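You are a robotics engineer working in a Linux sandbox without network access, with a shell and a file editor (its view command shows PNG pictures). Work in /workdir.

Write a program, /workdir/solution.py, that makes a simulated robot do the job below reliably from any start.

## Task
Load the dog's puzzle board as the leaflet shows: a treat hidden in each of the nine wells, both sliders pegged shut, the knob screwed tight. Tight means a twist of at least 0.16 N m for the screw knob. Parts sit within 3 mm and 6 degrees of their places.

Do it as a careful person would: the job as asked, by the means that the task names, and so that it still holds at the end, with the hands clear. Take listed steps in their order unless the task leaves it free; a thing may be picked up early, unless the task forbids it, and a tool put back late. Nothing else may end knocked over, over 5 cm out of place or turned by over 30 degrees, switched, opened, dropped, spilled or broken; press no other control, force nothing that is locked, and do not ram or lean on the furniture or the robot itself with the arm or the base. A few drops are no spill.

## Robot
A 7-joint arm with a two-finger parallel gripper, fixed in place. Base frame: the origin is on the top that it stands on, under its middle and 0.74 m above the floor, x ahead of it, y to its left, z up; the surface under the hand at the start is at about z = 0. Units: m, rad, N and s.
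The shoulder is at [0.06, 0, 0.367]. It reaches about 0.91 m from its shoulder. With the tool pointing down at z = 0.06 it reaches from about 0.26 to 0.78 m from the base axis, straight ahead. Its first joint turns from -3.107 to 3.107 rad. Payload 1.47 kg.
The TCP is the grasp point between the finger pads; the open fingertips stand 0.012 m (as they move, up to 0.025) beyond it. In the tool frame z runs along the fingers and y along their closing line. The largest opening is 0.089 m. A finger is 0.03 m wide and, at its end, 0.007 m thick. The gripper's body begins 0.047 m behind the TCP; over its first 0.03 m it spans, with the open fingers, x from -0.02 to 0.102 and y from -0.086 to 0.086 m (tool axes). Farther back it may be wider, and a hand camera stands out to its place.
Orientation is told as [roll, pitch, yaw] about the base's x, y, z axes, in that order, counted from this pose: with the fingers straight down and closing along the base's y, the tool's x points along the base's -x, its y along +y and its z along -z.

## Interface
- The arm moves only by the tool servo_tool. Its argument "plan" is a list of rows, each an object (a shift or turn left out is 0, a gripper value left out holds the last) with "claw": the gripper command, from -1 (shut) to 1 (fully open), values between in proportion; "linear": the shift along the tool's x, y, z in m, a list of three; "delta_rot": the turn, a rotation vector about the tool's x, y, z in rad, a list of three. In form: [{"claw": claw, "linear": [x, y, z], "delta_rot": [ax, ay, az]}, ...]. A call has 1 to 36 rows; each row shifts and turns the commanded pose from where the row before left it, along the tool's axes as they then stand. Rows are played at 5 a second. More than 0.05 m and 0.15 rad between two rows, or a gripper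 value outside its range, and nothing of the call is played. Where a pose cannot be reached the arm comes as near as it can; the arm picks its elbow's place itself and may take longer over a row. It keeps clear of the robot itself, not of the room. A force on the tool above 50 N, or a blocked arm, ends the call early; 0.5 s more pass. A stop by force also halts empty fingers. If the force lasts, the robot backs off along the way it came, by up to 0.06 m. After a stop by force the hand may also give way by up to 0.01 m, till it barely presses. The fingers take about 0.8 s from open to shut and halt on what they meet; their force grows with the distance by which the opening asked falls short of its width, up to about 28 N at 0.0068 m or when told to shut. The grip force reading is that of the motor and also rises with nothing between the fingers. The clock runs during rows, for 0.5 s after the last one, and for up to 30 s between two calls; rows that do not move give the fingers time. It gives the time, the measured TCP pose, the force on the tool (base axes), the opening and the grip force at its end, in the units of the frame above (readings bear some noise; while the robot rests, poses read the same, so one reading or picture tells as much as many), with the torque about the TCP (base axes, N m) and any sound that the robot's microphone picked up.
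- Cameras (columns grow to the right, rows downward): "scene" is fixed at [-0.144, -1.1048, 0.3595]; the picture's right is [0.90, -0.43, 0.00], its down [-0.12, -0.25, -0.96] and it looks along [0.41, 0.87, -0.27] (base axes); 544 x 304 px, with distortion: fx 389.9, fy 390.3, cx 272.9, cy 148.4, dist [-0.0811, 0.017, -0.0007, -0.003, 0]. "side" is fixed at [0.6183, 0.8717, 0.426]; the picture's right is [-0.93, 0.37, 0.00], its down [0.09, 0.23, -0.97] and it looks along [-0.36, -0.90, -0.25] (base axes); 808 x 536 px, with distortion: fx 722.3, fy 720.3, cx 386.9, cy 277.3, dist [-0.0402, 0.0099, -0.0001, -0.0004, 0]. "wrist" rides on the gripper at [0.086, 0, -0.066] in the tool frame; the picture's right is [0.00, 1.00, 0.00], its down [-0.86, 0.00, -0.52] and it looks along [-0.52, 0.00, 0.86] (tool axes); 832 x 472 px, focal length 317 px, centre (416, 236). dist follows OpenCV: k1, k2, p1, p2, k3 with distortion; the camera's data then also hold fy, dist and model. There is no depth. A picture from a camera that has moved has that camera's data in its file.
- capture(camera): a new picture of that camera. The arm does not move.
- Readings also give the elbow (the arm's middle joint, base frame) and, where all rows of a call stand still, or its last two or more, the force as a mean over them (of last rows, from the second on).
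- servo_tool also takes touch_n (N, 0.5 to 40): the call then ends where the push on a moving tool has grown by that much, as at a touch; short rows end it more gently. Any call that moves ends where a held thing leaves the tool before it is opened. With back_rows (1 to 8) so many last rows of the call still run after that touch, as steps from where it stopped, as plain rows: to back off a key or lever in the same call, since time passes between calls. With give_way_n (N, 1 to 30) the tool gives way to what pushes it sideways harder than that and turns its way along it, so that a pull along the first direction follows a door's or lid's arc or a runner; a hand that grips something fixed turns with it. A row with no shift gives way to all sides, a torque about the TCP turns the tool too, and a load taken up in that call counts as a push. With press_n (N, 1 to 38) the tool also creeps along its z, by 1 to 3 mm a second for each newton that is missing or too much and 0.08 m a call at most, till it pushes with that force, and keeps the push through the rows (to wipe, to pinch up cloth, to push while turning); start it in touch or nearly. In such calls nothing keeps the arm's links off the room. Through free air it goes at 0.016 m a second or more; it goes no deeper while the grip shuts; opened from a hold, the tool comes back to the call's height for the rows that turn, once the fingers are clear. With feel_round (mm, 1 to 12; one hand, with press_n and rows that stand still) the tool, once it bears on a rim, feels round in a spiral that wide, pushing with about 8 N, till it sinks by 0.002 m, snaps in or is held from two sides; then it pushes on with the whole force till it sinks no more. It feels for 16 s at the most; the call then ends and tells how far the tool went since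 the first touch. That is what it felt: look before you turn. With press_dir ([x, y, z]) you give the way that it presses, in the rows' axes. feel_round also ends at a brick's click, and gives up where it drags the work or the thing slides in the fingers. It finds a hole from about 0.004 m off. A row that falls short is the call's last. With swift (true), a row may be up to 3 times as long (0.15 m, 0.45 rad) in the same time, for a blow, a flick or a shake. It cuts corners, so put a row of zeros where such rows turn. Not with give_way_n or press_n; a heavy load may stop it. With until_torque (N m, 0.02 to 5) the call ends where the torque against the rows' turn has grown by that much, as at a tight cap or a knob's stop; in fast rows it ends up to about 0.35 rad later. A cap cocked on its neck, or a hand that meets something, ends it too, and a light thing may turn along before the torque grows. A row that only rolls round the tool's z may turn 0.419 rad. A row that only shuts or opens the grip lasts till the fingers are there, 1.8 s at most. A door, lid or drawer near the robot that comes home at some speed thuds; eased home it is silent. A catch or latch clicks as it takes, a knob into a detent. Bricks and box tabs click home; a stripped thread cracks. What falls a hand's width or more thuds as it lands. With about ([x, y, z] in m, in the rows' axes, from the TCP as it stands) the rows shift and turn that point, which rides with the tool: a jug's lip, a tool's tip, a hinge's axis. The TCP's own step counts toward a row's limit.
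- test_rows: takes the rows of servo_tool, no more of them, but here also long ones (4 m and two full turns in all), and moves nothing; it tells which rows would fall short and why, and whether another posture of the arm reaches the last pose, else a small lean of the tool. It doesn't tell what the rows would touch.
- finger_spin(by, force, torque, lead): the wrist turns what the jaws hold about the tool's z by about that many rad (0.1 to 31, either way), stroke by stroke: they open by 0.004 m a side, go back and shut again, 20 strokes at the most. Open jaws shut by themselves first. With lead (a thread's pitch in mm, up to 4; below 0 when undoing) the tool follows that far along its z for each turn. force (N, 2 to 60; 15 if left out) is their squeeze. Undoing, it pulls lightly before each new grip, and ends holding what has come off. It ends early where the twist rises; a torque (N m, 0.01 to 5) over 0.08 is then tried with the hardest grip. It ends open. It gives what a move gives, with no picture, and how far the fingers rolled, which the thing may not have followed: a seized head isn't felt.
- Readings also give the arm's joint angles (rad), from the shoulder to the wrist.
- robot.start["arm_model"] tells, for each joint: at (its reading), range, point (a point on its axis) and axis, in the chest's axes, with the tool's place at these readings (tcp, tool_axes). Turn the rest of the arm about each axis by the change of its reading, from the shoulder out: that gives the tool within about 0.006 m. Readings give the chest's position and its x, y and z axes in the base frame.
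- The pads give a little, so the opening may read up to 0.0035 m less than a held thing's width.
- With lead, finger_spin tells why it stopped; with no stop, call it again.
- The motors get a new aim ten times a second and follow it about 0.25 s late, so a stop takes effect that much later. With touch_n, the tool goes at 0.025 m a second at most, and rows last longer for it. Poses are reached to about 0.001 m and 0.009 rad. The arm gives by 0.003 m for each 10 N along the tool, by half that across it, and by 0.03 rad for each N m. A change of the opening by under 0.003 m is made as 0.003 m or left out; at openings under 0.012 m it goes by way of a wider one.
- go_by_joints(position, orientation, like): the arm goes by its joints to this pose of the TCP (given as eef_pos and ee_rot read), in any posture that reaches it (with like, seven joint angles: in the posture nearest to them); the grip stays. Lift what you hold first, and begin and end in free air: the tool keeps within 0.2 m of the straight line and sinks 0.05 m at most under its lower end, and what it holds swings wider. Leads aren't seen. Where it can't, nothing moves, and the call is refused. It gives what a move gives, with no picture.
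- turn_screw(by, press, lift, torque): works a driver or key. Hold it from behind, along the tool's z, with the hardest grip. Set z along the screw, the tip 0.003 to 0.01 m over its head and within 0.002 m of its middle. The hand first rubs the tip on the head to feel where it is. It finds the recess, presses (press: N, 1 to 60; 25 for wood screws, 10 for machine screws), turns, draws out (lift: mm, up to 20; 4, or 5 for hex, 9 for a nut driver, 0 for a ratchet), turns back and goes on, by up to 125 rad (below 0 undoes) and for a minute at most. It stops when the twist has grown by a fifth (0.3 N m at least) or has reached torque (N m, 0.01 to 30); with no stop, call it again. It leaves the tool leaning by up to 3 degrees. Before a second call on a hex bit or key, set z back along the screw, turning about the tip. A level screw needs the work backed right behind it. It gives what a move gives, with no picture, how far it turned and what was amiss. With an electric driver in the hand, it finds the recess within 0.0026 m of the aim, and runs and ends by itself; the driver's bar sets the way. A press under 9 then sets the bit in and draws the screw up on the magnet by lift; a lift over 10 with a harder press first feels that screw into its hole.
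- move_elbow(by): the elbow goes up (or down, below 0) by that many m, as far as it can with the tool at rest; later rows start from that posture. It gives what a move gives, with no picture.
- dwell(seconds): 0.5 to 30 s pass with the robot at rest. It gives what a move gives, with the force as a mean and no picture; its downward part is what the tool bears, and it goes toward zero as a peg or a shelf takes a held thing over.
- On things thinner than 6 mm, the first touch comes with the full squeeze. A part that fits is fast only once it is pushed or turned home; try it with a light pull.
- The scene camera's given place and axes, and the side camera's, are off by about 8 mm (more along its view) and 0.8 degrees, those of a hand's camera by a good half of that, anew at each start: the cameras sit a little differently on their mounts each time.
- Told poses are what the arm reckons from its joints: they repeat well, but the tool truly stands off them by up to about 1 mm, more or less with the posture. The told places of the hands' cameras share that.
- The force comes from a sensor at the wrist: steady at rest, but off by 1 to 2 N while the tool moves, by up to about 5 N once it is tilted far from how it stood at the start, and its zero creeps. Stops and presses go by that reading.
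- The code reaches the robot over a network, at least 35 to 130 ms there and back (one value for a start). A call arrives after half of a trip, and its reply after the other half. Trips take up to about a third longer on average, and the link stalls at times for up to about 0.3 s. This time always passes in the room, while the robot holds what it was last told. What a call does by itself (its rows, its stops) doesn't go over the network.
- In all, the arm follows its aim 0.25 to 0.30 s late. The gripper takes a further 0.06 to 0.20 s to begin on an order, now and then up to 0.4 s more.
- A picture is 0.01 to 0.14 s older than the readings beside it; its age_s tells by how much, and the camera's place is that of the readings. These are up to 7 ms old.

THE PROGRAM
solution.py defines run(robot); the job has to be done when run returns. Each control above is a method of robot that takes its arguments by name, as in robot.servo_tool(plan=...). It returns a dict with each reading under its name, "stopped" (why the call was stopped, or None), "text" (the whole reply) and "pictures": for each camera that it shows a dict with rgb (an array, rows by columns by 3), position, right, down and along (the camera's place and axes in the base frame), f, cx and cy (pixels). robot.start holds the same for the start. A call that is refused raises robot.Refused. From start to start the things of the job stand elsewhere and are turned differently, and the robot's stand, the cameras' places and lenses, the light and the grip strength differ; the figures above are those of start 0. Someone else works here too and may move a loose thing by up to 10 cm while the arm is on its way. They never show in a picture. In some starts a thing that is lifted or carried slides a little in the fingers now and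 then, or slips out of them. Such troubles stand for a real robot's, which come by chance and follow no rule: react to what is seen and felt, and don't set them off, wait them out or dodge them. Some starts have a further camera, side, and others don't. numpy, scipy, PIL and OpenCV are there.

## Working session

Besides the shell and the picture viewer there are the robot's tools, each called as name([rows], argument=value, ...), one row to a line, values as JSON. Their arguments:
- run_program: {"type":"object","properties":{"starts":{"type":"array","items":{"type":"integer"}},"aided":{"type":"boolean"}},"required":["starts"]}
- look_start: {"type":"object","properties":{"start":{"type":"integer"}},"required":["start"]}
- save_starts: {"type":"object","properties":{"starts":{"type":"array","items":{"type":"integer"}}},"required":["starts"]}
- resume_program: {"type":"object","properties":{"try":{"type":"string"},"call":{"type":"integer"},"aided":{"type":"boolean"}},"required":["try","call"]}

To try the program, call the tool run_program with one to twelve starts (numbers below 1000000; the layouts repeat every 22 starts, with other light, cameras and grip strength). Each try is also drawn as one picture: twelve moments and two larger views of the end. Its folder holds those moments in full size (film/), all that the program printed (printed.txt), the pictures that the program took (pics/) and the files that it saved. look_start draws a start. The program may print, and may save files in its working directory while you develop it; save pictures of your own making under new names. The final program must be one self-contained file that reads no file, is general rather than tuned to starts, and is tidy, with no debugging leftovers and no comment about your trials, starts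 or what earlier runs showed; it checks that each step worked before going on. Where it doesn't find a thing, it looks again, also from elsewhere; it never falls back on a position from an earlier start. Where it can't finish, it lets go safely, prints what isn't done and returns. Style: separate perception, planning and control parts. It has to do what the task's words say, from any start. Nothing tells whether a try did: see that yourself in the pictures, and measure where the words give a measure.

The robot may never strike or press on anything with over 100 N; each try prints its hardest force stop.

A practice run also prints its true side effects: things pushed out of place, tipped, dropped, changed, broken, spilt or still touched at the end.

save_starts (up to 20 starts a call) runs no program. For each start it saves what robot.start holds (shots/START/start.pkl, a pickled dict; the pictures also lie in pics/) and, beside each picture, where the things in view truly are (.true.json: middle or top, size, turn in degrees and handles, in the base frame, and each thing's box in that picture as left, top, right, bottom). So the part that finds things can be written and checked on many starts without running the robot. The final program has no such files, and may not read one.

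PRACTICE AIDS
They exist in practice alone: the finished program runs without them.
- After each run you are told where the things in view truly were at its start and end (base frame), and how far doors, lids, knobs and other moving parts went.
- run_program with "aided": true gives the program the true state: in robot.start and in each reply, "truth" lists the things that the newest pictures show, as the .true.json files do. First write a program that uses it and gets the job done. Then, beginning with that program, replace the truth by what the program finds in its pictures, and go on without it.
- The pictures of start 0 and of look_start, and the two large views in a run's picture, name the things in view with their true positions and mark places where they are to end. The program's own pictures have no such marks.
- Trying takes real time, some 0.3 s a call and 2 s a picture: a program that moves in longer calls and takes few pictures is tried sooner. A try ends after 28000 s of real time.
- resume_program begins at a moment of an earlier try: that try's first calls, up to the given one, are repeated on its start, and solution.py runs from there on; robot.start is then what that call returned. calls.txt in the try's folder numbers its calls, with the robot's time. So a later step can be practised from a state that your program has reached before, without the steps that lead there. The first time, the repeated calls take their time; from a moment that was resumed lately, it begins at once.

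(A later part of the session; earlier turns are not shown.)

```bash
cd /workdir && cat src/g_plan.py
```

```text
# =============================================================================
# Planning: reach, clearance, viewpoints and routes
# =============================================================================

MAX_SWIVEL = 2.5
OVER_PARTS = 0.056  # above this, a way is clear even of parts that weren't seen or have been moved
LINK_RADIUS = 0.06
STROKE_STEPS = 6  # of HEADINGS, in one stroke on the knob


def hand_pose(position, heading, lean=0.0, roll=0.0):
    """The tool pointing down with its camera toward heading; a lean above zero swings the fingers that way."""
    return shift(*position) @ turn(z=heading) @ turn(x=np.pi + roll) @ turn(y=lean)


def hand_angles(poses):
    """The heading, lean and roll of hand_pose."""
    return (np.arctan2(poses[..., 0, 1], -poses[..., 1, 1]), np.arctan2(poses[..., 2, 0], -poses[..., 2, 2]),
            -np.arcsin(np.clip(poses[..., 2, 1], -1, 1)))


def polar(positions):
    """Distance and direction from the arm's first axis."""
    dx, dy = positions[..., 0] - SHOULDER[0], positions[..., 1] - SHOULDER[1]
    return np.hypot(dx, dy), np.arctan2(dy, dx)


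def from_polar(radius, azimuth, z):
    return np.array([SHOULDER[0] + radius * np.cos(azimuth), SHOULDER[1] + radius * np.sin(azimuth), z])


def swivel(poses):
    """How far the last joint is turned from the middle of its range, where the camera looks toward the robot."""
    return wrap(hand_angles(poses)[0] - polar(poses[..., :3, 3])[1])


def raised(pose, by):
    return shift(z=by) @ pose


def arm_chain(poses):
    """The wrist's two points and the elbow for each tool pose, with the elbow up."""
    axis = poses[:, :3, 2]
    flange = poses[:, :3, 3] - 0.2467 * axis
    outward = unit((flange - SHOULDER) * (1, 1, 0))
    wrist = flange - 0.076 * unit(outward - axis * (outward * axis).sum(1, keepdims=True))
    span = np.linalg.norm(wrist - SHOULDER, axis=1, keepdims=True)
    along = np.clip((0.298 ** 2 - 0.351 ** 2 + span ** 2) / (2 * span), -0.298, 0.298)
    toward = unit(wrist - SHOULDER)
    elbow = SHOULDER + toward * along + np.cross(toward, np.cross(UP, outward)) * np.sqrt(0.298 ** 2 - along ** 2)
    return flange, wrist, elbow


def reach_strain(poses):
    """0 where the arm stands easily, rising to 1 where it is about fully folded or stretched."""
    span = np.linalg.norm(arm_chain(poses)[1] - SHOULDER, axis=1)
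    return np.maximum(0, np.maximum((0.150 - span) / 0.047, (span - 0.612) / 0.032))


def wrist_bend(poses):
    """The angle of the sixth joint. Near zero, the arm has to swing its elbow far to turn the hand a little."""
    flange, wrist, elbow = arm_chain(poses)
    outward = unit((flange - SHOULDER) * (1, 1, 0))
    forearm, hand = (np.arctan2((way * outward).sum(1), -way[:, 2]) for way in (wrist - elbow, poses[:, :3, 2]))
    return forearm - 0.2225 - hand


def hand_balls(opening):
    """The hand as balls (x, y, z, radius) in the tool frame; the fingers' corners are bare points."""
    inner, tip = opening / 2, tip_reach(opening)
    balls = [(0.09, 0, -0.074, 0.025), (0.06, 0, -0.105, 0.014), (-0.043, 0, -0.105, 0.029),
             (0, 0, -0.068, 0.025), (0, 0, -0.15, 0.047), (0, 0, -0.2, 0.05)]
    for s in (-1, 1):
        for x in np.linspace(-0.015, 0.015, 5):
            balls += [(x, s * (inner + y), tip - z, 0) for y, z in ((0, 0), (0.007, 0), (0.0105, 0.014), (0.0105, 0.026))]
        balls += [(x, s * (inner + 0.011), tip - 0.044, 0.013) for x in (-0.008, 0.008)]
        balls += [(0, s * (inner + 0.028), tip - 0.074, 0.018), (0, s * 0.035, -0.068, 0.025),
                  (0, s * 0.022, -0.105, 0.04)]
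    return np.array(balls, float)


def is_tall(obstacle):
    """Whether the arm's links may meet it."""
    return obstacle.top > 0.15 and obstacle is not ROBOT_COLUMN


def clearances(poses, balls, obstacles):
    """For each obstacle and tool pose, the gap to the nearest part of the hand, its load or the forearm."""
    flange, wrist, elbow = arm_chain(poses)
    links = np.stack([flange, wrist] + [wrist + (elbow - wrist) * s for s in (0.2, 0.4, 0.6, 0.8, 1)], axis=1)
    hand = balls[:, :3] @ poses[:, :3, :3].transpose(0, 2, 1) + poses[:, None, :3, 3]
    gaps = []
    for obstacle in obstacles:
        nearest = (obstacle.distance(hand) - balls[:, 3]).min(1)
        if is_tall(obstacle):
            nearest = np.minimum(nearest, obstacle.distance(links).min(1) - LINK_RADIUS)
        gaps.append(nearest)
    return np.array(gaps)


def near(obstacles, poses, within=0.2):
    """Leaves out the low obstacles that are far from all these tool poses."""
    return [o for o in obstacles if o.top > 0.09 or o.distance(poses[:, :3, 3]).min() < within]


def pose_cost(poses, balls, obstacles, least_gap):
    """How awkward each tool pose is; infinite where it is out of reach or too near to something."""
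    gaps = clearances(poses, balls, near(obstacles, poses))
    strain = reach_strain(poses)
    turned = np.abs(swivel(poses))
    sideways = np.abs((np.cross(unit((poses[:, :3, 3] - SHOULDER) * (1, 1, 0)), poses[:, :3, 2]))[:, 2])
    cost = 3 * np.exp(-np.maximum(gaps, 0) / 0.004).max(0) + 2 * strain + 0.15 * turned ** 2 + 6 * sideways ** 2
    cost += 15 * np.clip(0.2 - wrist_bend(poses), 0, 0.3)
    return np.where((gaps.min(0) > least_gap) & (strain < 1) & (turned < MAX_SWIVEL), cost, np.inf)


def viewpoints(target, distance, balls, obstacles, wish):
    """Tool poses whose camera is aimed at the target, the best first. wish adds a cost to each pose."""
    poses, costs = [], []
    for heading, lean in itertools.product(HEADINGS, (-0.3, -0.15, 0.0, 0.2, 0.4, 0.55)):
        pose = hand_pose((0, 0, 0), heading, lean)
        pose = shift(*(target - apply(pose @ CAMERA_MOUNT, (0, 0, distance)))) @ pose
        poses.append(pose)
        costs.append(1.0 * (0.3 - lean) ** 2 + wish(pose))
    costs = costs + pose_cost(np.array(poses), balls, obstacles, 0.02)
    return [poses[i] for i in np.argsort(costs) if np.isfinite(costs[i])]


def even_shares(rows):
    return np.linspace(0, 1, max(1, int(np.ceil(rows))) + 1)[1:]


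def gentle_shares(rows):
    """The share of a way that is done after each row, with half steps at the start and the stop."""
    shares = even_shares(rows)
    return shares if rows < 0.4 else np.r_[shares - shares[0] / 2, 1.0]


def straight(start, goal, step=0.04, spin=0.12, shares=gentle_shares):
    """Poses along a straight line, one for each row."""
    way, change = goal[:3, 3] - start[:3, 3], rotvec(inverse(start) @ goal)
    return [shift(*(way * s)) @ start @ turn(*(change * s)) for s in shares(max(norm(way) / step, norm(change) / spin))]


def sweep(start, goal, bow, timing):
    """Poses from start to goal. bow 0 is a straight line, 1 an arc about the robot, more a wider one."""
    (r0, a0), (r1, a1) = polar(start[:3, 3]), polar(goal[:3, 3])
    first, last = (np.r_[swivel(p), hand_angles(p)[1:]] for p in (start, goal))

    def at(s):
        line = start[:3, 3] + (goal[:3, 3] - start[:3, 3]) * s
        arc = from_polar(r0 + (r1 - r0) * s + 0.3 * max(bow - 1, 0) * s * (1 - s), a0 + (a1 - a0) * s, line[2])
        position = arc if bow else line
        turned, lean, roll = first + (last - first) * np.clip((s - timing[0]) / (timing[1] - timing[0]), 0, 1)
        return hand_pose(position, polar(position)[1] + turned, lean, roll)

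    fine = np.linspace(0, 1, 21)
    probes = [at(s) for s in fine]
    steps = [inverse(a) @ b for a, b in zip(probes, probes[1:])]
    effort = np.r_[0, np.cumsum([max(norm(d[:3, 3]) / 0.042, norm(rotvec(d)) / 0.13, 1e-6) for d in steps])]
    return [at(s) for s in np.interp(gentle_shares(effort[-1]) * effort[-1], effort, fine)]


def routes(start, goal, balls, obstacles):
    """Clear ways between two tool poses as lists of row poses; roomy ones first, and of those the low and short."""
    ends = np.array([start, goal])
    room = clearances(ends, balls, obstacles).min(1) - 0.0015
    easy = max(0.3, reach_strain(ends).max() + 0.1)
    low, high = sorted(ends[:, 2, 3])
    heights = [low, high] + [high + more for more in (0.02, 0.04, 0.07, 0.11, 0.17, 0.25) if high + more < 0.46]
    hang = max(end[2, 3] - (apply(end, balls[:, :3])[:, 2] - balls[:, 3]).min() for end in ends)
    heights.sort(key=lambda height: height - hang < OVER_PARTS)

    def clear(poses, strain, margin):
        poses = np.array(poses)
        poses = np.concatenate([poses, (poses[1:] + poses[:-1]) / 2])
        gaps = clearances(poses, balls, obstacles).min(1)
        return reach_strain(poses).max() <= strain and (gaps > np.minimum(margin, room)).all()

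    def lifted(pose, height, limits):
        rise = max(0, height - pose[2, 3])
        tops = (raised(pose, rise), pose @ shift(z=rise / pose[2, 2]))
        return next((top for top in tops if clear([pose] + straight(pose, top, 0.02), *limits)), None)

    for limits, height in itertools.product(((easy, 0.014), (1.0, 0.014), (1.0, 0.005)), heights):
        a, b = (lifted(end, height, limits) for end in ends)
        if a is None or b is None:
            continue
        for bow, timing in itertools.product((0, 1, 2), ((0, 1), (0, 0.4), (0.6, 1))):
            way = (straight(start, a) if height > start[2, 3] else []) + sweep(a, b, bow, timing)
            way += straight(b, goal) if height > goal[2, 3] else []
            if clear([start] + way, *limits):
                yield way


def stroke(start, press):
    """Poses that turn the knob on by one stroke, following its thread down and pressing by that much more."""
    angles = np.linspace(0, STROKE_STEPS * HEADINGS[1], 31)[1:]
    depths = THREAD_PITCH * angles / (2 * np.pi) + press * np.minimum(1, angles / 0.2)
    return [start @ shift(z=depth) @ turn(z=angle) for angle, depth in zip(angles, depths)]


def probes(seat):
    """Small shifts and turns of a part with which to feel for its opening, the likeliest first."""
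    offsets = np.vstack([np.zeros((1, 3)), ring(0.0011, 0, 6)[[0, 3, 1, 4, 2, 5]], ring(0.0022, 0, 8)])
    return [flat_pose(*offset, yaw * seat.keyed) for offset, yaw in zip(offsets, itertools.cycle((0, 0.012, -0.012)))]


# =============================================================================
# Planning: the arm's posture
# =============================================================================

ELBOW_SWING = -0.1  # the third joint's angle at which the folded arm keeps best clear of itself
JOINT_MARGINS = np.array([0.2, 0.2, 0.2, 0.05, 0.2, 0.2, 0.2])
TOO_AWKWARD = 8.0  # about that of a joint at its limit or a link at an obstacle
LOOKAHEAD = 3  # rows


class Joints:
    """The arm's joints, from the robot's own model of them. A posture is a set of their angles."""

    def __init__(self, start):
        model, chest = start["arm_model"], np.array(start["chest position"])
        self.at, self.limits = np.array(model["at"]), np.array(model["range"]).T
        self.points, self.axes = model["point"] + chest, unit(np.array(model["axis"]))
        self.tool = shift(*(model["tcp"] + chest))
        self.tool[:3, :3] = Rotation.from_matrix(np.transpose(model["tool_axes"])).as_matrix()

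    def forward(self, posture):
        """The tool's pose, and for each joint a point on its axis and that axis."""
        turns = Rotation.from_rotvec(self.axes * (posture - self.at)[:, None]).as_matrix()
        frames = np.tile(np.eye(4), (len(turns), 1, 1))
        frames[:, :3, :3], frames[:, :3, 3] = turns, self.points - np.einsum("jab,jb->ja", turns, self.points)
        frames = np.array(list(itertools.accumulate(frames, np.matmul)))
        points, axes = (np.einsum("jab,jb->ja", frames[:, :3, :3], local) for local in (self.points, self.axes))
        return frames[-1] @ self.tool, points + frames[:, :3, 3], axes

    def miss(self, posture, goal):
        """The shift and turn that the tool lacks to a pose, and the Jacobian."""
        pose, points, axes = self.forward(posture)
        lack = np.r_[(goal - pose)[:3, 3], cv2.Rodrigues(goal[:3, :3] @ pose[:3, :3].T)[0][:, 0]]
        return lack, np.vstack([np.cross(axes, pose[:3, 3] - points).T, axes.T])

    def track(self, posture, poses):
        """The postures in which the servo gets to these poses: it moves the joints as little as it can."""
        for pose in poses:
            for _ in range(20):
                lack, jac = self.miss(posture, pose)
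                step = jac.T @ np.linalg.solve(jac @ jac.T + 1e-5 * np.eye(6), lack)
                posture = posture + step * min(1, 0.06 / (np.abs(step).max() + 1e-9))
                if norm(step) < 0.01:
                    break
            yield posture

    def swing(self, posture, side):
        """Postures, step by step, in which the elbow swings to one side while the tool stays put."""
        place, way = self.forward(posture)[0], side * np.eye(len(posture))[2]
        for _ in range(30):
            idle = np.linalg.svd(self.miss(posture, place)[1])[2][-1]
            way = idle * np.sign(idle @ way)
            posture = next(self.track(posture + 0.15 * way, [place]))
            yield posture

    def wander(self, first, last):
        """How far the fingers stray while the joints go evenly between two postures with the same tool pose."""
        lack = self.miss((first + last) / 2, self.forward(first)[0])[0]
        return norm(lack[:3]) + 0.08 * norm(lack[3:])

    def awkwardness(self, posture, obstacles):
        """0 with the elbow up; it grows toward the joints' limits, the robot's body and tall obstacles."""
        _, points, axes = self.forward(posture)
        links = np.vstack([points[1:3].mean(0), points[2:4], points[4] - np.outer((0, 0.11, 0.23, 0.34), axes[4])])
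        free = min((o.distance(links).min() for o in obstacles if is_tall(o)), default=1.0) - LINK_RADIUS
        room = np.r_[np.minimum(posture - self.limits[0], self.limits[1] - posture) / JOINT_MARGINS, free / 0.04]
        crossed = max(0, posture[2] - 0.3) * np.clip((posture[3] - 2.75) / 0.2, 0, 1)
        return ((posture[2] - ELBOW_SWING) ** 2 + 6 * (np.maximum(0, 1 - room) ** 2).sum() + 40 * crossed ** 2
                + 2 * max(0, abs(posture[4]) - 1.6) ** 2)

    def best_swing(self, posture, ahead, obstacles):
        """The postures through which to swing the elbow so that it stands easiest here and at the poses ahead."""
        def worst(start):
            return max(self.awkwardness(p, obstacles) for p in [start, *self.track(start, ahead)])

        best, least = [], worst(posture) - 0.05
        limit = max(TOO_AWKWARD, self.awkwardness(posture, obstacles) + 0.5)
        for side in (1, -1) if least > 0 else ():
            path = []
            for step in self.swing(posture, side):
                path, cost = path + [step], self.awkwardness(step, obstacles)
                if cost > limit:
                    break
                if cost < least and worst(step) < least:
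                    best, least = path, worst(step)
        return best

    def leg(self, posture, way, obstacles):
        """As much of a way as goes without a new swing: its last posture, its length and its worst awkwardness."""
        costs = []
        for step in self.track(posture, way):
            cost = self.awkwardness(step, obstacles)
            if len(costs) >= LOOKAHEAD and cost > max(costs[:LOOKAHEAD]) + 0.3:
                break
            posture, costs = step, costs + [cost]
        return posture, len(costs), max(costs)

    def rehearse(self, posture, way, obstacles):
        """The worst awkwardness on a way, if the elbow is swung anew before each leg of it."""
        worst = 0.0
        while way:
            posture = [posture, *self.best_swing(posture, way[:LOOKAHEAD], obstacles)][-1]
            posture, length, cost = self.leg(posture, way, obstacles)
            way, worst = way[length:], max(worst, cost)
        return worst


# =============================================================================
# Planning: grips
# =============================================================================

LEANS = (0.0, -0.15, 0.15, -0.3, 0.3, -0.45, 0.45, -0.55, 0.6)
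LEAN_LIMITS = (-0.53, 1.05)
JAW_PLAY = 0.014
HOVER = 0.045


@dataclass(eq=False)
class Grip:
    """How to take a thing: the tool's pose on it, its width there, and the way back from there."""
    thing: Thing
    pose: np.ndarray
    width: float
    back: np.ndarray
    cost: float

    def tool(self, off=0.0):
        return shift(*(self.back * off)) @ self.thing.pose @ self.pose

    def has_room(self, obstacles):
        way = np.array([self.tool(off) for off in np.linspace(0, HOVER, 4)])
        return clearances(way, hand_balls(self.width + JAW_PLAY), obstacles).min() > 0

    def fits_round(self):
        """Whether the open fingers get to the grip without meeting another portion of the thing itself."""
        opening = self.width + JAW_PLAY
        faces = cuboid((-0.015, 0, 0.015), (-opening / 2, opening / 2), tip_reach(opening) - np.arange(0, 0.07, 0.004))
        points = np.vstack([apply(self.tool(off), faces) for off in np.linspace(0, HOVER, 8)])
        return min(body.at(self.thing.pose).distance(points).min() for body in self.thing.kind.bodies) > 0.001


def grip_pose(kind, lean):
    """The tool's pose in the frame of a part that it holds, with the camera toward x; None if too little is held."""
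    tips = max(kind.tips, kind.lowest_tip + 0.015 * abs(np.sin(lean)))
    middle = (tips + kind.height) / 2
    if kind.height - tips < 0.005:
        return None
    return hand_pose((0, 0, middle), 0, lean) @ shift(z=(middle - tips) / np.cos(lean))


def grip_headings(kind):
    """For each width of a part, the indices into HEADINGS that close on it, with how far askew they are."""
    if len(kind.widths) == 1:
        return [(kind.widths[0], [(step, 0) for step in range(24)])]
    askew = (0, -1, 1) if kind is TREAT else (0,)
    return [(width, [((step + a) % 24, a) for step in (first, first + 12) for a in askew])
            for first, width in zip((0, 6), kind.widths) if width]


def squared(kind, grip):
    """A grip as it is once the closing jaws have turned the part square to them."""
    return grip if len(kind.widths) == 1 else turn(z=-wrap(np.arctan2(grip[1, 1], grip[0, 1]), np.pi / 2)) @ grip


def load_balls(kind, held):
    """A held part as points in the tool's frame."""
    points = []
    for body in kind.bodies:
        xs, ys = (np.linspace(-h, h, int(h / 0.005) + 2) for h in (body.half_x, body.half_y))
        grid = cuboid(xs, ys, (body.bottom, body.top))
        if body.corner:
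            grid[:, :2] *= np.minimum(1, body.corner / (np.linalg.norm(grid[:, :2], axis=1, keepdims=True) + 1e-9))
        points.append(apply(held, grid))
    return np.pad(np.vstack(points), ((0, 0), (0, 1)))


def release_height(seat, board, grip, width):
    """How low a part can be brought before the fingers would touch the board."""
    tool = board @ seat.entry(seat.floor) @ grip
    lifts = np.arange(0, 0.045, 0.0005)
    gaps = clearances(np.array([raised(tool, z) for z in lifts]), hand_balls(width + 0.008),
                      [body.at(board) for body in [BOARD_SLAB] + RAILS]).min(0)
    return seat.floor + lifts[np.argmax(gaps > 0.0014)]


def taking_costs(poses, width, obstacles):
    """For both ways back, straight up and along the tool: each tool pose's cost of gripping there, and that way."""
    balls = hand_balls(width + JAW_PLAY)
    there = pose_cost(poses, balls, obstacles, 0.001)
    backs = np.stack([np.tile(UP, (len(poses), 1)), -poses[:, :3, 2]])
    if not np.isfinite(there).any():
        return np.stack([there, there]), backs
    upward, axial = (pose_cost(hover, balls, obstacles, 0.004) for hover in (raised(poses, HOVER), poses @ shift(z=-HOVER)))
    return np.stack([np.maximum(there, upward), np.maximum(there, axial) + 0.5]), backs


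def giving_costs(seat, board, grip, width, obstacles):
    """The cost of bringing a part into its seat, for each of HEADINGS as the part's turn there."""
    grips = np.array([turn(z=heading) @ grip for heading in HEADINGS])
    balls, z = hand_balls(width + 0.008), seat.floor
    if seat.kind is TREAT:
        z = RAIL_TOP + 0.002 - apply(grip, balls[:, :3])[:, 2].min()
    places = [shift(seat.x, seat.y + dy, z) for dy in {0.0, seat.slide}]
    costs = np.max([pose_cost(raised(board @ place @ grips, up), balls, obstacles, least_gap)
                    for place in places for up, least_gap in ((0, 0.001), (HOVER, 0.004))], axis=0)
    if seat.kind is KNOB:
        return np.max([np.roll(costs, step) for step in range(STROKE_STEPS + 1)], axis=0)
    return costs + (3 * grips[:, 1, 1] ** 2 if seat.slide else 0)


def grips_for(thing, seat, board, obstacles):
    """The grips that bring a thing to its seat without a new one, the best first.

    The knob is taken along its axis. A treat drops farther from a leaning hand, so that leans little if the seat allows.
    """
    kind, found, within_reach = thing.kind, [], False
    for lean in LEANS[:1] if kind is KNOB else LEANS:
        if kind is TREAT and abs(lean) > 0.3 and within_reach:
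            break
        tips = grip_pose(kind, lean)
        for width, headings in grip_headings(kind) if tips is not None else ():
            grip = tips @ shift(z=-tip_reach(width))
            poses = np.array([turn(z=HEADINGS[step]) @ grip for step, _ in headings])
            costs, ways = taking_costs(thing.pose @ poses, width, obstacles)
            taking, backs = costs.min(0), ways[costs.argmin(0), range(len(poses))]
            if np.isfinite(taking).any() or kind is TREAT and not within_reach:
                giving = giving_costs(seat, board, grip, width, obstacles)
                within_reach |= giving.min() < 6
                for (step, askew), pose, cost, back in zip(headings, poses, taking, backs):
                    cost += min(giving[(step + more) % 24] for more in seat.turns())
                    found.append(Grip(thing, pose, width, back, cost + 2.5 * abs(lean) + 5 * width + 3 * abs(askew)))
    return sorted((grip for grip in found if np.isfinite(grip.cost)), key=lambda grip: grip.cost)


def best_turn(seat, board, held, width, obstacles):
    """The turn of a held part in its seat that suits the arm best, or None."""
    costs = giving_costs(seat, board, inverse(held), width, obstacles)
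    best = min(seat.turns(), key=lambda step: costs[step])
    return HEADINGS[best] if np.isfinite(costs[best]) else None


def standing_lean(kind, lean):
    """For a part held at this lean: the tool's lean that stands it upright, else on its side, and a cost."""
    options = [(np.inf, 0.0)]
    for rest, slack in ((0, kind.steady), (np.pi / 2, 0.3), (-np.pi / 2, 0.3)):
        wanted = wrap(lean - rest)
        possible = float(np.clip(wanted, *LEAN_LIMITS))
        if abs(wanted - possible) <= slack:
            options.append((7 * abs(rest) + 4 * abs(wanted - possible) + abs(possible), possible))
    return min(options)[::-1]


def standing_pose(kind, held):
    """The tool's pose, camera toward x, that sets a held part down at the origin."""
    tool = hand_pose((0, 0, 0), 0, standing_lean(kind, hand_angles(inverse(held))[1])[0])
    corners = apply(tool @ held, kind.corners)
    return shift(*-corners[:, :2].mean(0), -corners[:, 2].min()) @ tool


def pinch_grips(kind, width, pinches):
    """Tool poses all round these pinches in a part's x-z plane, and what each is worth for setting it upright."""
    pads = itertools.product((0, -0.005, 0.005, -0.01, 0.01, -0.0125, 0.0125), (0.009, 0.005, 0.0025))
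    choices = list(itertools.product(HEADINGS - np.pi, pinches, pads))
    poses = np.array([hand_pose((u, 0, z), 0, lean) @ shift(x, 0, depth - tip_reach(width)) for lean, (u, z), (x, depth) in choices])
    lean, u, z, x, depth = np.array([(lean, *pinch, *pad) for lean, pinch, pad in choices]).T
    prices = np.array([standing_lean(kind, angle)[1] for angle in lean]) + 20 * abs(u) + 100 * abs(x) + 0.004 / depth
    prices += 150 * (z - 0.009) * (kind is TREAT) - 60 * z * np.cos(lean) * (kind is BLOCK)
    return poses[np.isfinite(prices)], prices[np.isfinite(prices)]


def regrips_for(thing, obstacles):
    """Grips on a thing that lies anyhow or in a corner, to set it down elsewhere and more upright; the best first."""
    kind, found = thing.kind, []
    holds = [(width, headings, kind.pinches, 0) for width, headings in grip_headings(kind)]
    if kind.base:
        holds.append((kind.base[0], [(step, 0) for step in range(0, 24, 6 if kind.period else 1)], kind.base[1], 3))
    for width, headings, pinches, extra in holds:
        grips, prices = pinch_grips(kind, width, pinches)
        for step, askew in headings:
            poses = turn(z=HEADINGS[step]) @ grips
            _, lean, roll = hand_angles(thing.pose @ poses)
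            keep = (np.abs(roll) < 0.6) & (lean > LEAN_LIMITS[0] - 0.1) & (lean < LEAN_LIMITS[1] + 0.1)
            for costs, backs in zip(*taking_costs(thing.pose @ poses[keep], width, obstacles)) if keep.any() else ():
                costs = costs + (prices + np.abs(lean) + 4 * np.abs(roll))[keep] + 3 * abs(askew) + extra
                found += [Grip(thing, *grip) for grip in zip(poses[keep], itertools.repeat(width), backs, costs)]

    def can_stand(grip):
        tool = standing_pose(kind, inverse(grip.pose))
        return clearances(tool[None], hand_balls(grip.width + 0.01), [TABLE]).min() > 0.001

    ranked = sorted((grip for grip in found if np.isfinite(grip.cost)), key=lambda grip: grip.cost)
    return list(itertools.islice((grip for grip in ranked if grip.fits_round() and can_stand(grip)), 40))


def resting_places(points, tool, current, balls, obstacles):
    """Tool poses that set a part down on one of these points, the easiest first. tool does so at the origin.

    The place has to be one where the hand can take the part again from straight above.
    """
    swivels = (0, -0.8, 0.8, -1.6, 1.6, -2.3, 2.3)
    poses = np.array([flat_pose(*point, polar(point)[1] + more) @ tool for point in points for more in swivels])
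    radius, azimuth = polar(np.repeat(points, len(swivels), axis=0))
    costs = pose_cost(raised(poses, 0.02), balls, obstacles, 0.012) + np.linalg.norm(poses[:, :3, 3] - current[:3, 3], axis=1)
    costs += 3 * np.abs(radius - 0.45) + 60 * np.maximum(0, np.abs(radius - 0.45) - 0.15) + np.maximum(0, np.abs(azimuth) - 1.8)
    return [poses[i] for i in np.argsort(costs) if np.isfinite(costs[i])]
```

```bash
cd /workdir && cat src/h_control.py src/f_scene.py; cat tools/devtail.py; cat /tmp/sub.py; cat tools/build.sh
```

```text
# =============================================================================
# Control: the arm, the jaws and the hand's camera
# =============================================================================

class Arm:
    """Turns poses into the robot's rows and keeps its latest readings."""

    def __init__(self, robot):
        self.robot = robot
        self.joints = Joints(robot.start)
        self.calibration = None
        self.bias = np.zeros(3)
        self.read(robot.start)

    def read(self, reply):
        self.reply = reply
        self.tool = shift(*(reply["eef_pos"] + self.bias))
        self.tool[:3, :3] = Rotation.from_euler("xyz", reply["ee_rot"]).as_matrix() @ np.diag([-1.0, 1.0, -1.0])
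        self.posture = np.array(reply["joint angles"], float)
        self.opening = reply["opening"]
        self.force = np.array(reply["contact_force"], float)
        self.stopped = reply["stopped"]

    def rows(self, poses):
        steps = [inverse(a) @ b for a, b in zip([self.tool] + poses, poses)]
        return [{"linear": step[:3, 3].tolist(), "delta_rot": rotvec(step).tolist()} for step in steps]

    def can_follow(self, poses):
        stride = int(np.ceil(len(poses) / 36))
        return "every row is in reach" in self.robot.test_rows(plan=self.rows(poses[::-stride][::-1]))["text"]

    def follow(self, poses, opening=None, **options):
        """Plays the poses as rows. Tells whether the tool got to the last one unhindered."""
        poses = [pose for a, b in zip([self.tool] + poses, poses) for pose in straight(a, b, 0.047, 0.143, even_shares)]
        for first in range(0, len(poses), 36):
            part = poses[first:first + 36]
            plan = self.rows(part)
            if opening is not None:
                plan[0]["claw"] = float(np.clip(2 * opening / FULL_OPENING - 1, -1, 1))
            self.read(self.robot.servo_tool(plan=plan, **options))
            error = inverse(part[-1]) @ self.tool
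            if self.stopped or norm(error[:3, 3]) > 0.007 or norm(rotvec(error)) > 0.03:
                return False
        return True

    def line(self, goal, step=0.04, **options):
        return self.follow(straight(self.tool, goal, step), **options)

    def settle(self, goal):
        """Goes to a nearby pose and takes out what the joints' play leaves over."""
        self.line(goal, 0.02)
        for _ in range(2):
            if gap(goal, self.tool) > 0.0005:
                self.follow([goal])

    def jaws(self, opening):
        self.follow([self.tool], opening)

    def twist(self, poses, torque):
        """Turns what the jaws hold. Tells whether the torque rose by that much."""
        self.follow(poses, touch_n=15, until_torque=torque)
        return "torque grew" in (self.stopped or "")

    def go_by_joints(self, goal, like):
        angles = Rotation.from_matrix(goal[:3, :3] @ np.diag([-1.0, 1.0, -1.0])).as_euler("xyz")
        self.read(self.robot.go_by_joints(position=goal[:3, 3].tolist(), orientation=angles.tolist(), like=list(like)))

    def swing_elbow(self, postures, leeway):
        """Goes through postures that have the tool where it is, in hops in which it strays no farther than leeway."""
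        place = self.tool
        while postures:
            hop = max(1, len(list(itertools.takewhile(lambda p: self.joints.wander(self.posture, p) < leeway, postures))))
            if not self.hop(place, postures[hop - 1]):
                return
            postures = postures[hop:]

    def hop(self, goal, posture):
        """Goes by the joints, if the robot will. Tells whether it got there."""
        try:
            self.go_by_joints(goal, posture.tolist())
        except self.robot.Refused:
            return False
        return not self.stopped

    def change_posture(self, goal):
        """Goes to the goal by the joints, ending with the elbow up and the last joint near its middle."""
        self.go_by_joints(goal, [polar(goal[:3, 3])[1], -0.3, 0.0, 2.2, 0.0, 1.0, -float(swivel(goal))])

    def look(self):
        """A picture of the hand's camera; the camera's pose is the steadier reading of the tool's, too."""
        reply = self.robot.capture(camera="wrist")
        self.opening = reply.get("opening", self.opening)
        view = View(reply["pictures"]["wrist"], self.opening, self.calibration)
        self.bias = view.tool[:3, 3] - self.reply["eef_pos"]
        self.tool = view.tool
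        return view


# =============================================================================
# Perception: what is known about the table
# =============================================================================

class Scene:
    def __init__(self):
        self.board = self.leaflet = self.wall = self.table = None
        self.loose = []
        self.filled = []
        self.last_seen = {}  # for each kind, where one of them went missing
        self.overviews = []

    def parts(self, kind):
        return [thing for thing in self.loose if thing.kind is kind]

    def forget(self, thing):
        self.loose.remove(thing)
        self.last_seen[thing.kind] = thing.pose[:3, 3]

    def obstacles(self, but=None, carved=False):
        found = [TABLE, ROBOT_PLATE, ROBOT_FOOT, ROBOT_COLUMN]
        if self.board is not None:
            found += [CarvedBoard(self.board) if carved and body is BOARD_SLAB else body.at(self.board) for body in BOARD_BODY]
        found += [] if self.leaflet is None else [LEAFLET_BODY.at(self.leaflet)]
        found += [] if self.wall is None else [self.wall]
        found += [body.at(self.board @ seat.home()) for seat in self.filled for body in seat.kind.bodies]
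        return found + [body.at(t.pose) for t in self.loose if t is not but for body in t.kind.bodies]

    def map_room(self, views):
        self.overviews = views
        self.leaflet = find_leaflet(views, self.board)
        self.table, border = find_table(views)
        self.wall = find_wall(self.table, border, self.board)

    def table_points(self, spacing, inset):
        """A grid of points on the table, so far inside its edges."""
        grid = cuboid(np.arange(*WORK_AREA[0], spacing), np.arange(*WORK_AREA[1], spacing), (0.0,))
        return grid[polygon_distance(grid[:, :2], self.table) < -inset]

    def bare_points(self, room):
        """Points of the table with that much bare top round them."""
        points = self.table_points(0.03, room)
        discs = points[:, None] + np.vstack([ring(room, 0, 16), ring(room / 2, 0, 8)])
        bare = np.zeros(discs.shape[:2], bool)
        for view in self.overviews:
            pixels = view.project(discs)
            bare |= view.inside(pixels) & view.lookup(is_table(view), pixels)
        low = [o for o in self.obstacles() if o is not TABLE]
        return points[bare.all(1) & (np.min([o.distance(points + (0, 0, 0.01)) for o in low], axis=0) > room)]

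    def fixtures(self, view):
        """The pixels that the robot and the leaflet cover."""
        hulls = [body.corners() for body in (ROBOT_PLATE, ROBOT_FOOT, ROBOT_COLUMN)]
        if self.leaflet is not None:
            hulls.append(LEAFLET_BODY.at(self.leaflet).corners())
        return view.fingers | view.silhouette(hulls, 2)

    def covers(self, view, board, but=None):
        """The pixels that the parts on the board cover."""
        seats = [seat for seat in self.filled if seat.kind is not TREAT and seat is not but]
        return view.silhouette([hull for seat in seats for hull in seat.kind.at(board @ seat.home())], 4)

    def track_board(self, view, hidden):
        """The board as this view has it, or None; a shift of the board is taken over."""
        hidden = hidden | self.fixtures(view)
        if board_edges(view, self.board, 2, hidden).sought < 90 and is_wood(view).mean() < 0.08:
            return None
        board = find_board(view, self.board, lambda pose: hidden | self.covers(view, pose))
        if board is not None:
            self.board = levelled(board)
        return board

    def seated(self, view, board, seat):
        """The pose of the part that this view shows in a seat, or None."""
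        if board is None:
            return None
        if seat.kind is TREAT:
            return board @ seat.home() if holds_treat(view, board, seat, view.fingers) else None
        above = [s for s in self.filled if s.floor + s.kind.height > seat.floor + 0.013 and s.kind is not seat.kind]
        hulls = [hull for s in above for hull in s.kind.at(board @ s.home())]
        hulls += [rail.at(board).corners() for rail in RAILS if seat.slide]
        return find_in_seat(view, board, seat, view.fingers | view.silhouette(hulls, 2) & ~colour_of(view, seat.kind))

    def shows_filled(self, view, board, seat):
        """Whether this view shows a seat's part right in its place."""
        pose = self.seated(view, board, seat)
        if pose is None:
            return False
        error = inverse(board @ seat.home()) @ pose
        return norm(error[:2, 3]) < 0.0026 and (not seat.keyed or abs(yaw_of(error)) < 0.09)

    def floor_finder(self, view):
        """A function that tells the height of what is under a part at a pixel: the board, the tray or the table."""
        table = is_table(view)

        def floor_at(pixel, kind):
            if BOARD_SLAB.at(self.board).distance(view.on_plane(pixel, BOARD_TOP + 0.005)) < 0.006:
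                return BOARD_TOP
            around = view.project(view.on_plane(pixel, 0.01) + ring(0.022, 0.0))
            return TRAY_FLOOR if kind is TREAT and view.lookup(table, around).mean() < 0.5 else 0.0

        return floor_at

    def explained(self, view, things):
        """The pixels that the fixtures, the parts in their seats and these things account for."""
        hulls = [hull for thing in things for hull in thing.kind.at(thing.pose)]
        hulls += [apply(self.board @ seat.home(), lathe((WELL_RADIUS, 0), (WELL_RADIUS, TREAT.height)))
                  for seat in self.filled if seat.kind is TREAT]
        return self.fixtures(view) | self.covers(view, self.board) | view.silhouette(hulls, 3)

    def unexplained(self, view, kind, known):
        """The patches of a kind's colour over the table that none of the known things accounts for."""
        return [(mask, place) for mask, place in patches(view, kind, self.explained(view, known), self.floor_finder(view))
                if polygon_distance(place[None, :2], self.table) < 0.02]

    def notice(self, view, hidden):
        """Brings the things that stand on the table up to date: adds, moves and forgets them."""
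        hidden = hidden | self.fixtures(view)
        for thing in [thing for thing in self.loose if thing.stray]:
            shown, coloured = coverage(view, thing.kind, thing.pose, hidden)
            if shown > 0.7 and coloured < 0.2:
                self.forget(thing)
            elif shown > 0.3 and coloured > 0.55:
                thing.seen_in = view
            hidden = hidden | view.silhouette(thing.kind.at(thing.pose), 4)
        hidden = hidden | self.covers(view, self.board) | view.silhouette([BOARD_SLAB.at(self.board).corners()], 1)
        admit_glare(view, hidden)
        floor_at = self.floor_finder(view)
        for kind in KINDS:
            found = [pose for pose in find_parts(view, kind, hidden, floor_at) if self.plausible(view, kind, pose)]
            poses, taken = list(found), view.silhouette([hull for pose in found for hull in kind.at(pose)], 2)
            for thing in [thing for thing in self.parts(kind) if not thing.stray]:
                distances = [gap(pose, thing.pose) for pose in poses]
                if min(distances, default=1) < 0.016:
                    pose = poses.pop(int(np.argmin(distances)))
                    change = wrap(yaw_of(pose) - yaw_of(thing.pose), kind.period) if kind.period else 0.0
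                    thing.pose, thing.seen_in = flat_pose(*pose[:3, 3], yaw_of(thing.pose) + change), view
                    thing.sightings += 1
                elif is_gone(view, thing, hidden, taken) or any(gap(pose, thing.pose) < 0.016 for pose in found):
                    self.forget(thing)
            least_shown = 0.95 if kind is KNOB else 0.0
            self.loose += [Thing(kind, pose, view) for pose in poses if coverage(view, kind, pose, hidden)[0] > least_shown]
            hidden = hidden | view.silhouette([hull for t in self.parts(kind) for hull in kind.at(t.pose)], 2)

    def plausible(self, view, kind, pose):
        """Whether a find is on the table, near and not seen too flatly. The knob, dark as a shadow, needs table round it."""
        if polygon_distance(pose[None, :2, 3], self.table) > 0.02 or norm(pose[:3, 3] - view.eye) > min(0.7, 2.5 * view.eye[2]):
            return False
        if kind is KNOB:
            around = view.project(apply(pose, ring(0.03, 0.0)))
            return (view.lookup(is_table(view) & ~view.fingers, around) & view.inside(around)).mean() > 0.4
        return pose[2, 3] < BOARD_TOP and (kind is not BLOCK or bone_shown(view, pose) > -0.7)


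# ---- development only ----
import pickle as _pickle, time as _time, traceback as _tb, os as _os, builtins as _b
np.set_printoptions(suppress=True, linewidth=200, precision=3)
_run = run
_LOG, _JOB, _STATES, _RESUME, _HOOK, _MOVES = [], [], {}, [], [], []
_look = Arm.look
def _logged_look(self):
    v = _look(self)
    c = self.calibration
    _LOG.append(dict(told=v.told, fix=c and (c.mount, c.gains), opening=self.opening, focal=v.focal, jpg=cv2.imencode('.png', v.rgb)[1], clock=self.reply['clock'], call=self.robot.n, truth=self.robot.truth,
                     board=getattr(_JOB[0].scene, 'board', None) if _JOB else None, state=_state()))
    return v
Arm.look = _logged_look
def _state():
    if not _JOB: return None
    j = _JOB[0]; s = j.scene; c = j.arm.calibration
    return dict(shut=[SEATS.index(x) for x in j.shut], tight=j.tight, lost=j.lost and KINDS.index(j.lost) + 1, fix=c and (c.mount, c.gains), bias=j.arm.bias, board=s.board, leaflet=s.leaflet, wall=s.wall and s.wall.pose, table=s.table, filled=[SEATS.index(x) for x in s.filled],
                loose=[(KINDS.index(t.kind), t.pose, t.misses, t.stray, t.sightings) for t in s.loose], last={KINDS.index(k): p for k, p in s.last_seen.items()},
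                load=j.load and (KINDS.index(j.load.kind), j.load.held, j.load.opening), over=[(v.rgb, v.told, v.focal, v.opening) for v in s.overviews])
def _restore(j, d):
    s = j.scene; j.arm.calibration = Calibration(*d['fix']); j.arm.bias = d['bias']; j.arm.read(j.arm.reply)
    s.board, s.leaflet, s.table = d['board'], d['leaflet'], d['table']
    s.wall = None if d['wall'] is None else Prism(d['wall'], 3.0, 0.5, 0.0, 2.0)
    s.filled = [SEATS[i] for i in d['filled']]; s.loose = [Thing(KINDS[k], p, None, *m) for k, p, *m in d['loose']]
    s.last_seen = {KINDS[k]: p for k, p in d['last'].items()}
    j.shut = [SEATS[i] for i in d.get('shut', [k for k in d['filled'] if k in (9, 10)])]
    j.tight = d.get('tight', len(d['filled']) > 15); j.lost = d['lost'] and KINDS[d['lost'] - 1]
    j.load = d['load'] and Load(KINDS[d['load'][0]], *d['load'][1:])
    s.overviews = [View(dict(rgb=r, right=T[:3, 0], down=T[:3, 1], along=T[:3, 2], position=T[:3, 3], f=f[0], cx=416., cy=236.), o, j.arm.calibration) for r, T, f, o in d['over']]
_init = Job.__init__
def _logged_init(self, robot):
    _init(self, robot); _JOB.append(self)
    if robot.start['clock'] > 0:
        here = np.array(robot.start['eef_pos'])
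        for r in _RESUME:
            S = _pickle.load(open(f'/workdir/runs/{r}/states.pkl', 'rb'))
            hit = [d for d in S.values() if abs(d['clock'] - robot.start['clock']) < 0.3 and norm(d['eef'] - here) < 0.002]
            if hit: _restore(self, hit[-1]); break
        else: raise RuntimeError('no state to resume')
Job.__init__ = _logged_init
class _Spy:
    def __init__(s, r):
        s.r = r; s.start = r.start; s.Refused = r.Refused; s.n = 0; s.f = open('trace.txt', 'w'); s.truth = None; s.last = r.start
    def __getattr__(s, name):
        def call(**k):
            if _JOB: _STATES[s.n] = dict(_state(), clock=s.last['clock'], eef=np.array(s.last['eef_pos']))
            for h in _HOOK: h(s, name, k)
            s.n += 1; before = s.last
            try: r = getattr(s.r, name)(**k)
            except s.r.Refused as e:
                s.f.write(f'{s.n} {name} REFUSED {e}\n'); s.f.flush(); raise
            s.truth = r.get('truth')
            if name in ('servo_tool', 'go_by_joints'): _MOVES.append(dict(n=s.n, name=name, k=k, q0=before['joint angles'], q1=r['joint angles'], t=r['clock'] - before['clock'], stopped=r['stopped'], p0=(before['eef_pos'], before['ee_rot']), p1=(r['eef_pos'], r['ee_rot'])))
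            if 'eef_pos' in r: s.last = r
            a = {x: (len(y) if x == 'plan' else y) for x, y in k.items() if x != 'press_dir'}
            if 'plan' in k and 'claw' in k['plan'][0]: a['claw'] = round(k['plan'][0]['claw'], 2)
            t = ' | '.join(l for l in r['text'].split('\n') if not l.startswith(('chest', 'elbow', 'joints allow')))
            s.f.write(f"{s.n} {name} {a} -> {'pic %d %s' % (len(_LOG), r.get('opening')) if name == 'capture' else t}\n"); s.f.flush()
            return r
        return call
if _os.path.exists('/workdir/dev.py'): exec(open('/workdir/dev.py').read())
def run(robot):
    spy = _Spy(robot); t0 = _time.time(); c0 = _time.process_time(); shown = []
    lf = open('log.txt', 'w')
    def p(*a):
        line = f'[{spy.n} p{len(_LOG) - 1}] ' + ' '.join(map(str, a))
        lf.write(line + '\n'); lf.flush(); spy.f.write('### ' + line + '\n')
        if str(a[0]).startswith(('SETBACK', 'Setback', 'Not done', 'Done', 'Stopped')):
            shown.append(1)
            if len(shown) < 9 or 'one' in str(a[0])[:8]: _b.print(line[:110])
    globals()['print'] = p
    try: _run(spy)
    except Exception: _b.print(_tb.format_exc()[-900:])
    finally:
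        _pickle.dump(_LOG, open('views.pkl', 'wb')); _pickle.dump(_STATES, open('states.pkl', 'wb')); _pickle.dump((_MOVES, {k: robot.start.get(k) for k in ('arm_model', 'chest position')}), open('moves.pkl', 'wb'))
        if 'hardest press' in spy.last['text']: _b.print('ARM PRESSED', spy.last['text'].split('hardest press')[1][:50])
        _b.print('real', round(_time.time() - t0), 'cpu', round(_time.process_time() - c0))
def sub(f,a,b):
    f='/workdir/src/'+f
    s=open(f).read(); assert s.count(a)==1,(f,a,s.count(a)); open(f,'w').write(s.replace(a,b))
def between(f,a,b,new):
    f='/workdir/src/'+f
    s=open(f).read(); assert s.count(a)==1,(f,a,s.count(a)); i=s.index(a); j=s.index(b,i+1) if b else len(s); open(f,'w').write(s[:i]+new+s[j:])
#!/bin/bash
cd /workdir
if [ "$1" = final ]; then cat src/*.py | grep -v '#DBG$' > solution.py; else cat src/*.py tools/devtail.py > solution.py; fi
python3 -c "import ast;ast.parse(open('solution.py').read())" && wc -l solution.py
```

```bash
cd /workdir && grep -n -i -E "fill \('peg|Setback" runs/021_start117/log.txt | head -30; awk '/fill \(.peg., -0.126/{f=1} f{print; n++} n>70{exit}' runs/021_start117/log.txt | cut -c1-170
```

```text
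13:[53 p12] Setback: the treat lies otherwise than it seemed.
74:[206 p37] Setback: the slider slipped out of the fingers.
97:[254 p47] fill ('peg', -0.126)
138:[351 p49] Setback: the peg didn't go in.
139:[351 p49] fill ('peg', -0.126)
172:[432 p50] Setback: the peg didn't go in.
173:[432 p50] fill ('peg', -0.126)
180:[457 p55] fill ('peg', -0.126)
215:[554 p57] Setback: the peg didn't go in.
216:[554 p57] fill ('peg', -0.126)
276:[659 p58] Setback: the peg didn't go in.
277:[659 p58] fill ('peg', -0.126)
281:[676 p62] Setback: the peg wasn't seen where it had been.
282:[676 p62] fill ('peg', -0.126)
289:[697 p65] fill ('peg', 0.126)
292:[712 p69] fill ('peg', 0.126)
297:[732 p71] fill ('peg', 0.126)
298:[742 p73] Setback: the peg wasn't seen where it had been.
299:[742 p73] fill ('peg', 0.126)
334:[834 p75] Setback: the peg didn't go in.
335:[834 p75] fill ('peg', 0.126)
344:[848 p78] Setback: the arm stopped on its way (stopped in row 16: the arm was blocked (upper arm on something outside); the commanded pose is now the measured one).
346:[850 p78] Setback: the arm stopped on its way (stopped in row 2: the arm was blocked (upper arm on something outside); the commanded pose is now the measured one).
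348:[852 p78] Setback: the arm stopped on its way (stopped in row 3: the arm was blocked (upper arm on something outside); the commanded pose is now the measured one).
350:[854 p78] Setback: the arm stopped on its way (stopped in row 3: the arm was blocked (upper arm on something outside); the commanded pose is now the measured one).
352:[856 p78] Setback: the arm stopped on its way (stopped in row 3: the arm was blocked (upper arm on something outside); the commanded pose is now the measured one).
354:[858 p78] Setback: the arm stopped on its way (stopped in row 3: the arm was blocked (upper arm on something outside); the commanded pose is now the measured one).
356:[860 p78] Setback: the arm stopped on its way (stopped in row 3: the arm was blocked (upper arm on something outside); the commanded pose is now the measured one).
358:[862 p78] Setback: the arm stopped on its way (stopped in row 3: the arm was blocked (upper arm on something outside); the commanded pose is now the measured one).
360:[864 p78] Setback: the arm stopped on its way (stopped in row 3: the arm was blocked (upper arm on something outside); the commanded pose is now the measured one).
[254 p47] fill ('peg', -0.126)
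[257 p48]   take [ 0.686 -0.419 -0.   ] off 1.4 0 swivel/lean 0.01 0.3 [-0.665, 1.061, 0.115, 1.155, -0.15, 0.632, 0.063]
[260 p48]   gripped 0.0156 28.4 [0.93  0.021 0.621]
[268 p49]    held peg 0.64 [ 0.854 -0.002  0.343] [0.06  0.099 0.088]
[268 p49]   aim [ 0.349 -0.311 -0.   ] -4.15 swivel 2.33 [-1.082, 0.199, -0.096, 2.475, 0.33, 0.73, -2.69]
[271 p49]   down [0.034 0.405 3.237] True [0.3 0.6 0.1]
[272 p49]   down [0.034 0.405 3.237] True [0.3 0.5 0.1]
[273 p49]   down [0.034 0.405 3.237] True [0.4 0.4 0.3]
[274 p49]   down [0.134 0.405 3.237] True [0.4 0.5 0.4]
[275 p49]   down [0.134 0.405 3.237] True [0.3 0.6 0.3]
[279 p49]   down [0.214 0.015 2.94 ] True [1.  0.  0.2]
[280 p49]   down [0.214 0.015 2.94 ] True [1.  0.2 0.1]
[281 p49]   down [ 0.114 -0.485  2.94 ] True [0.6 0.9 0.2]
[282 p49]   down [ 0.114 -0.285  3.04 ] True [1.4 0.5 0. ]
[283 p49]   down [ 0.214 -0.885  3.14 ] True [ 0.8  0.9 -0.1]
[288 p49]   down [-0.046 -0.105 18.434] True [ 0.1  0.2 -0.2]
[289 p49]   down [-0.246 -0.905 18.434] True [ 0.   0.4 -0.2]
[292 p49]   down [ 0.231 -0.574 18.038] True [ 0.5 -0.6  0.2]
[293 p49]   down [ 0.131 -0.474 18.138] True [ 0.7 -1.2  0.9]
[296 p49]   down [ 0.237 -0.215 18.137] True [-0.1  0.7  0.1]
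[297 p49]   down [-0.063 -0.815 18.137] True [-0.2 -0.3  0.2]
[301 p49]   down [ 0.051 -0.684 17.835] True [ 0.7 -0.1  0.7]
[302 p49]   down [-0.449 -1.584 17.435] True [ 0.3 -1.8  0.8]
[306 p49]   down [-0.284  0.395 17.94 ] True [-0.1 -0.8  0.1]
[307 p49]   down [-0.084 -0.205 18.04 ] True [ 0.4 -0.7  0. ]
[312 p49]   down [ 0.193 -0.774 17.843] True [0.4 0.3 0.2]
[313 p49]   down [-0.007 -0.974 17.843] True [0.6 0.  0.4]
[317 p49]   down [-0.388 -0.316 17.94 ] True [0.5 0.2 0.1]
[318 p49]   down [-0.088 -1.016 17.64 ] True [-0.1 -0.1  0.3]
[323 p49]   down [-0.286 -0.335 17.435] True [ 0.1  0.1 -0.1]
[324 p49]   down [-0.386 -1.435 17.135] True [ 0.  -1.3  0.1]
[327 p49]   down [ 0.455 -0.216 16.732] True [0.4 0.1 0.3]
[328 p49]   down [-0.045 -1.116 16.632] True [ 0.5 -1.5  0.9]
[333 p49]   down [ 0.675 -0.715 16.631] True [ 0.3  0.3 -0.3]
[334 p49]   down [-0.025 -0.815 16.431] True [-0.1 -1.3 -0.1]
[338 p49]   down [ 0.056  0.327 17.035] True [ 0.5 -0.2  0.1]
[339 p49]   down [ 0.056 -0.173 16.935] True [ 0.  -1.4  0.1]
[344 p49]   down [-0.346  0.146 17.04 ] True [ 0.3 -0.2  0.2]
[345 p49]   down [-0.446 -0.254 16.64 ] True [ 0.1 -1.3  0.1]
[348 p49]   down [-0.188 -1.173 16.643] True [ 0.4  0.  -0.3]
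[349 p49]   down [-0.188 -1.373 16.543] True [ 0.5 -0.8 -0.3]
[351 p49] Setback: the peg didn't go in.
[351 p49] fill ('peg', -0.126)
[354 p50]    held peg 0.58 [ 0.34   0.015 -0.067] [-0.128  0.054  0.393]
[354 p50]   aim [ 0.349 -0.311 -0.   ] -4.14 swivel 2.33 [-1.082, 0.201, -0.101, 2.473, 0.333, 0.724, -2.693]
[357 p50]   down [ 0.325 -0.859 16.321] True [ 0.6  0.3 -0.1]
[358 p50]   down [-0.075 -1.359 16.221] True [0.4 0.2 0.8]
[363 p50]   down [ 0.404 -0.648 16.324] True [ 0.3 -1.3 -0.5]
[364 p50]   down [ 0.304 -0.948 16.124] True [ 0.8 -0.7  0.3]
[367 p50]   down [-0.055 -0.169 15.719] True [0.5 0.6 0.2]
[368 p50]   down [-0.455 -1.069 15.319] True [ 0.1 -0.5  0.3]
[373 p50]   down [ 0.622 -1.138 15.722] True [ 0.7  0.  -0.1]
[374 p50]   down [ 0.522 -1.038 15.722] True [ 0.1 -1.6  0.5]
[377 p50]   down [ 0.027 -0.679 15.521] True [ 0.1 -1.4 -0.1]
[378 p50]   down [ 0.227 -0.679 15.421] True [ 0.3 -0.6  0.4]
[383 p50]   down [ 0.142 -0.548 15.219] True [ 0.7  0.4 -0.2]
[384 p50]   down [-0.258 -0.948 15.119] True [-0.1 -1.4  0.5]
[389 p50]   down [-0.593  0.731 15.423] True [ 0.6 -0.6  0.1]
[390 p50]   down [-0.593 -0.369 15.123] True [ 1.1 -0.7  0.2]
[395 p50]   down [-0.016 -0.738 15.626] True [ 0.2 -1.1  0.1]
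[396 p50]   down [ 0.084 -0.638 15.426] True [ 0.5 -0.4  0.5]
[400 p50]   down [ 0.103 -0.38  15.223] True [0.5 0.2 0.2]
[401 p50]   down [ 0.403 -0.98  14.923] True [0.4 0.4 0.7]
[404 p50]   down [ 0.704 -0.299 14.819] True [0.7 0.3 0. ]
[405 p50]   down [ 0.704 -0.599 14.619] True [ 0.5 -0.2  0.6]
[410 p50]   down [ 0.146 -0.98  13.916] True [0.5 0.5 0. ]
[411 p50]   down [ 0.446 -0.48  13.816] True [0.4 0.  0.8]
[415 p50]   down [-0.035 -0.779 13.816] True [ 0.3 -1.   0.2]
[416 p50]   down [ 0.065 -0.779 13.816] True [ 0.5 -0.3  0.3]
[420 p50]   down [-0.354 -0.737 14.219] True [ 0.6 -0.3  0.2]
[421 p50]   down [-0.054 -0.937 14.219] True [0.3 0.  0. ]
```

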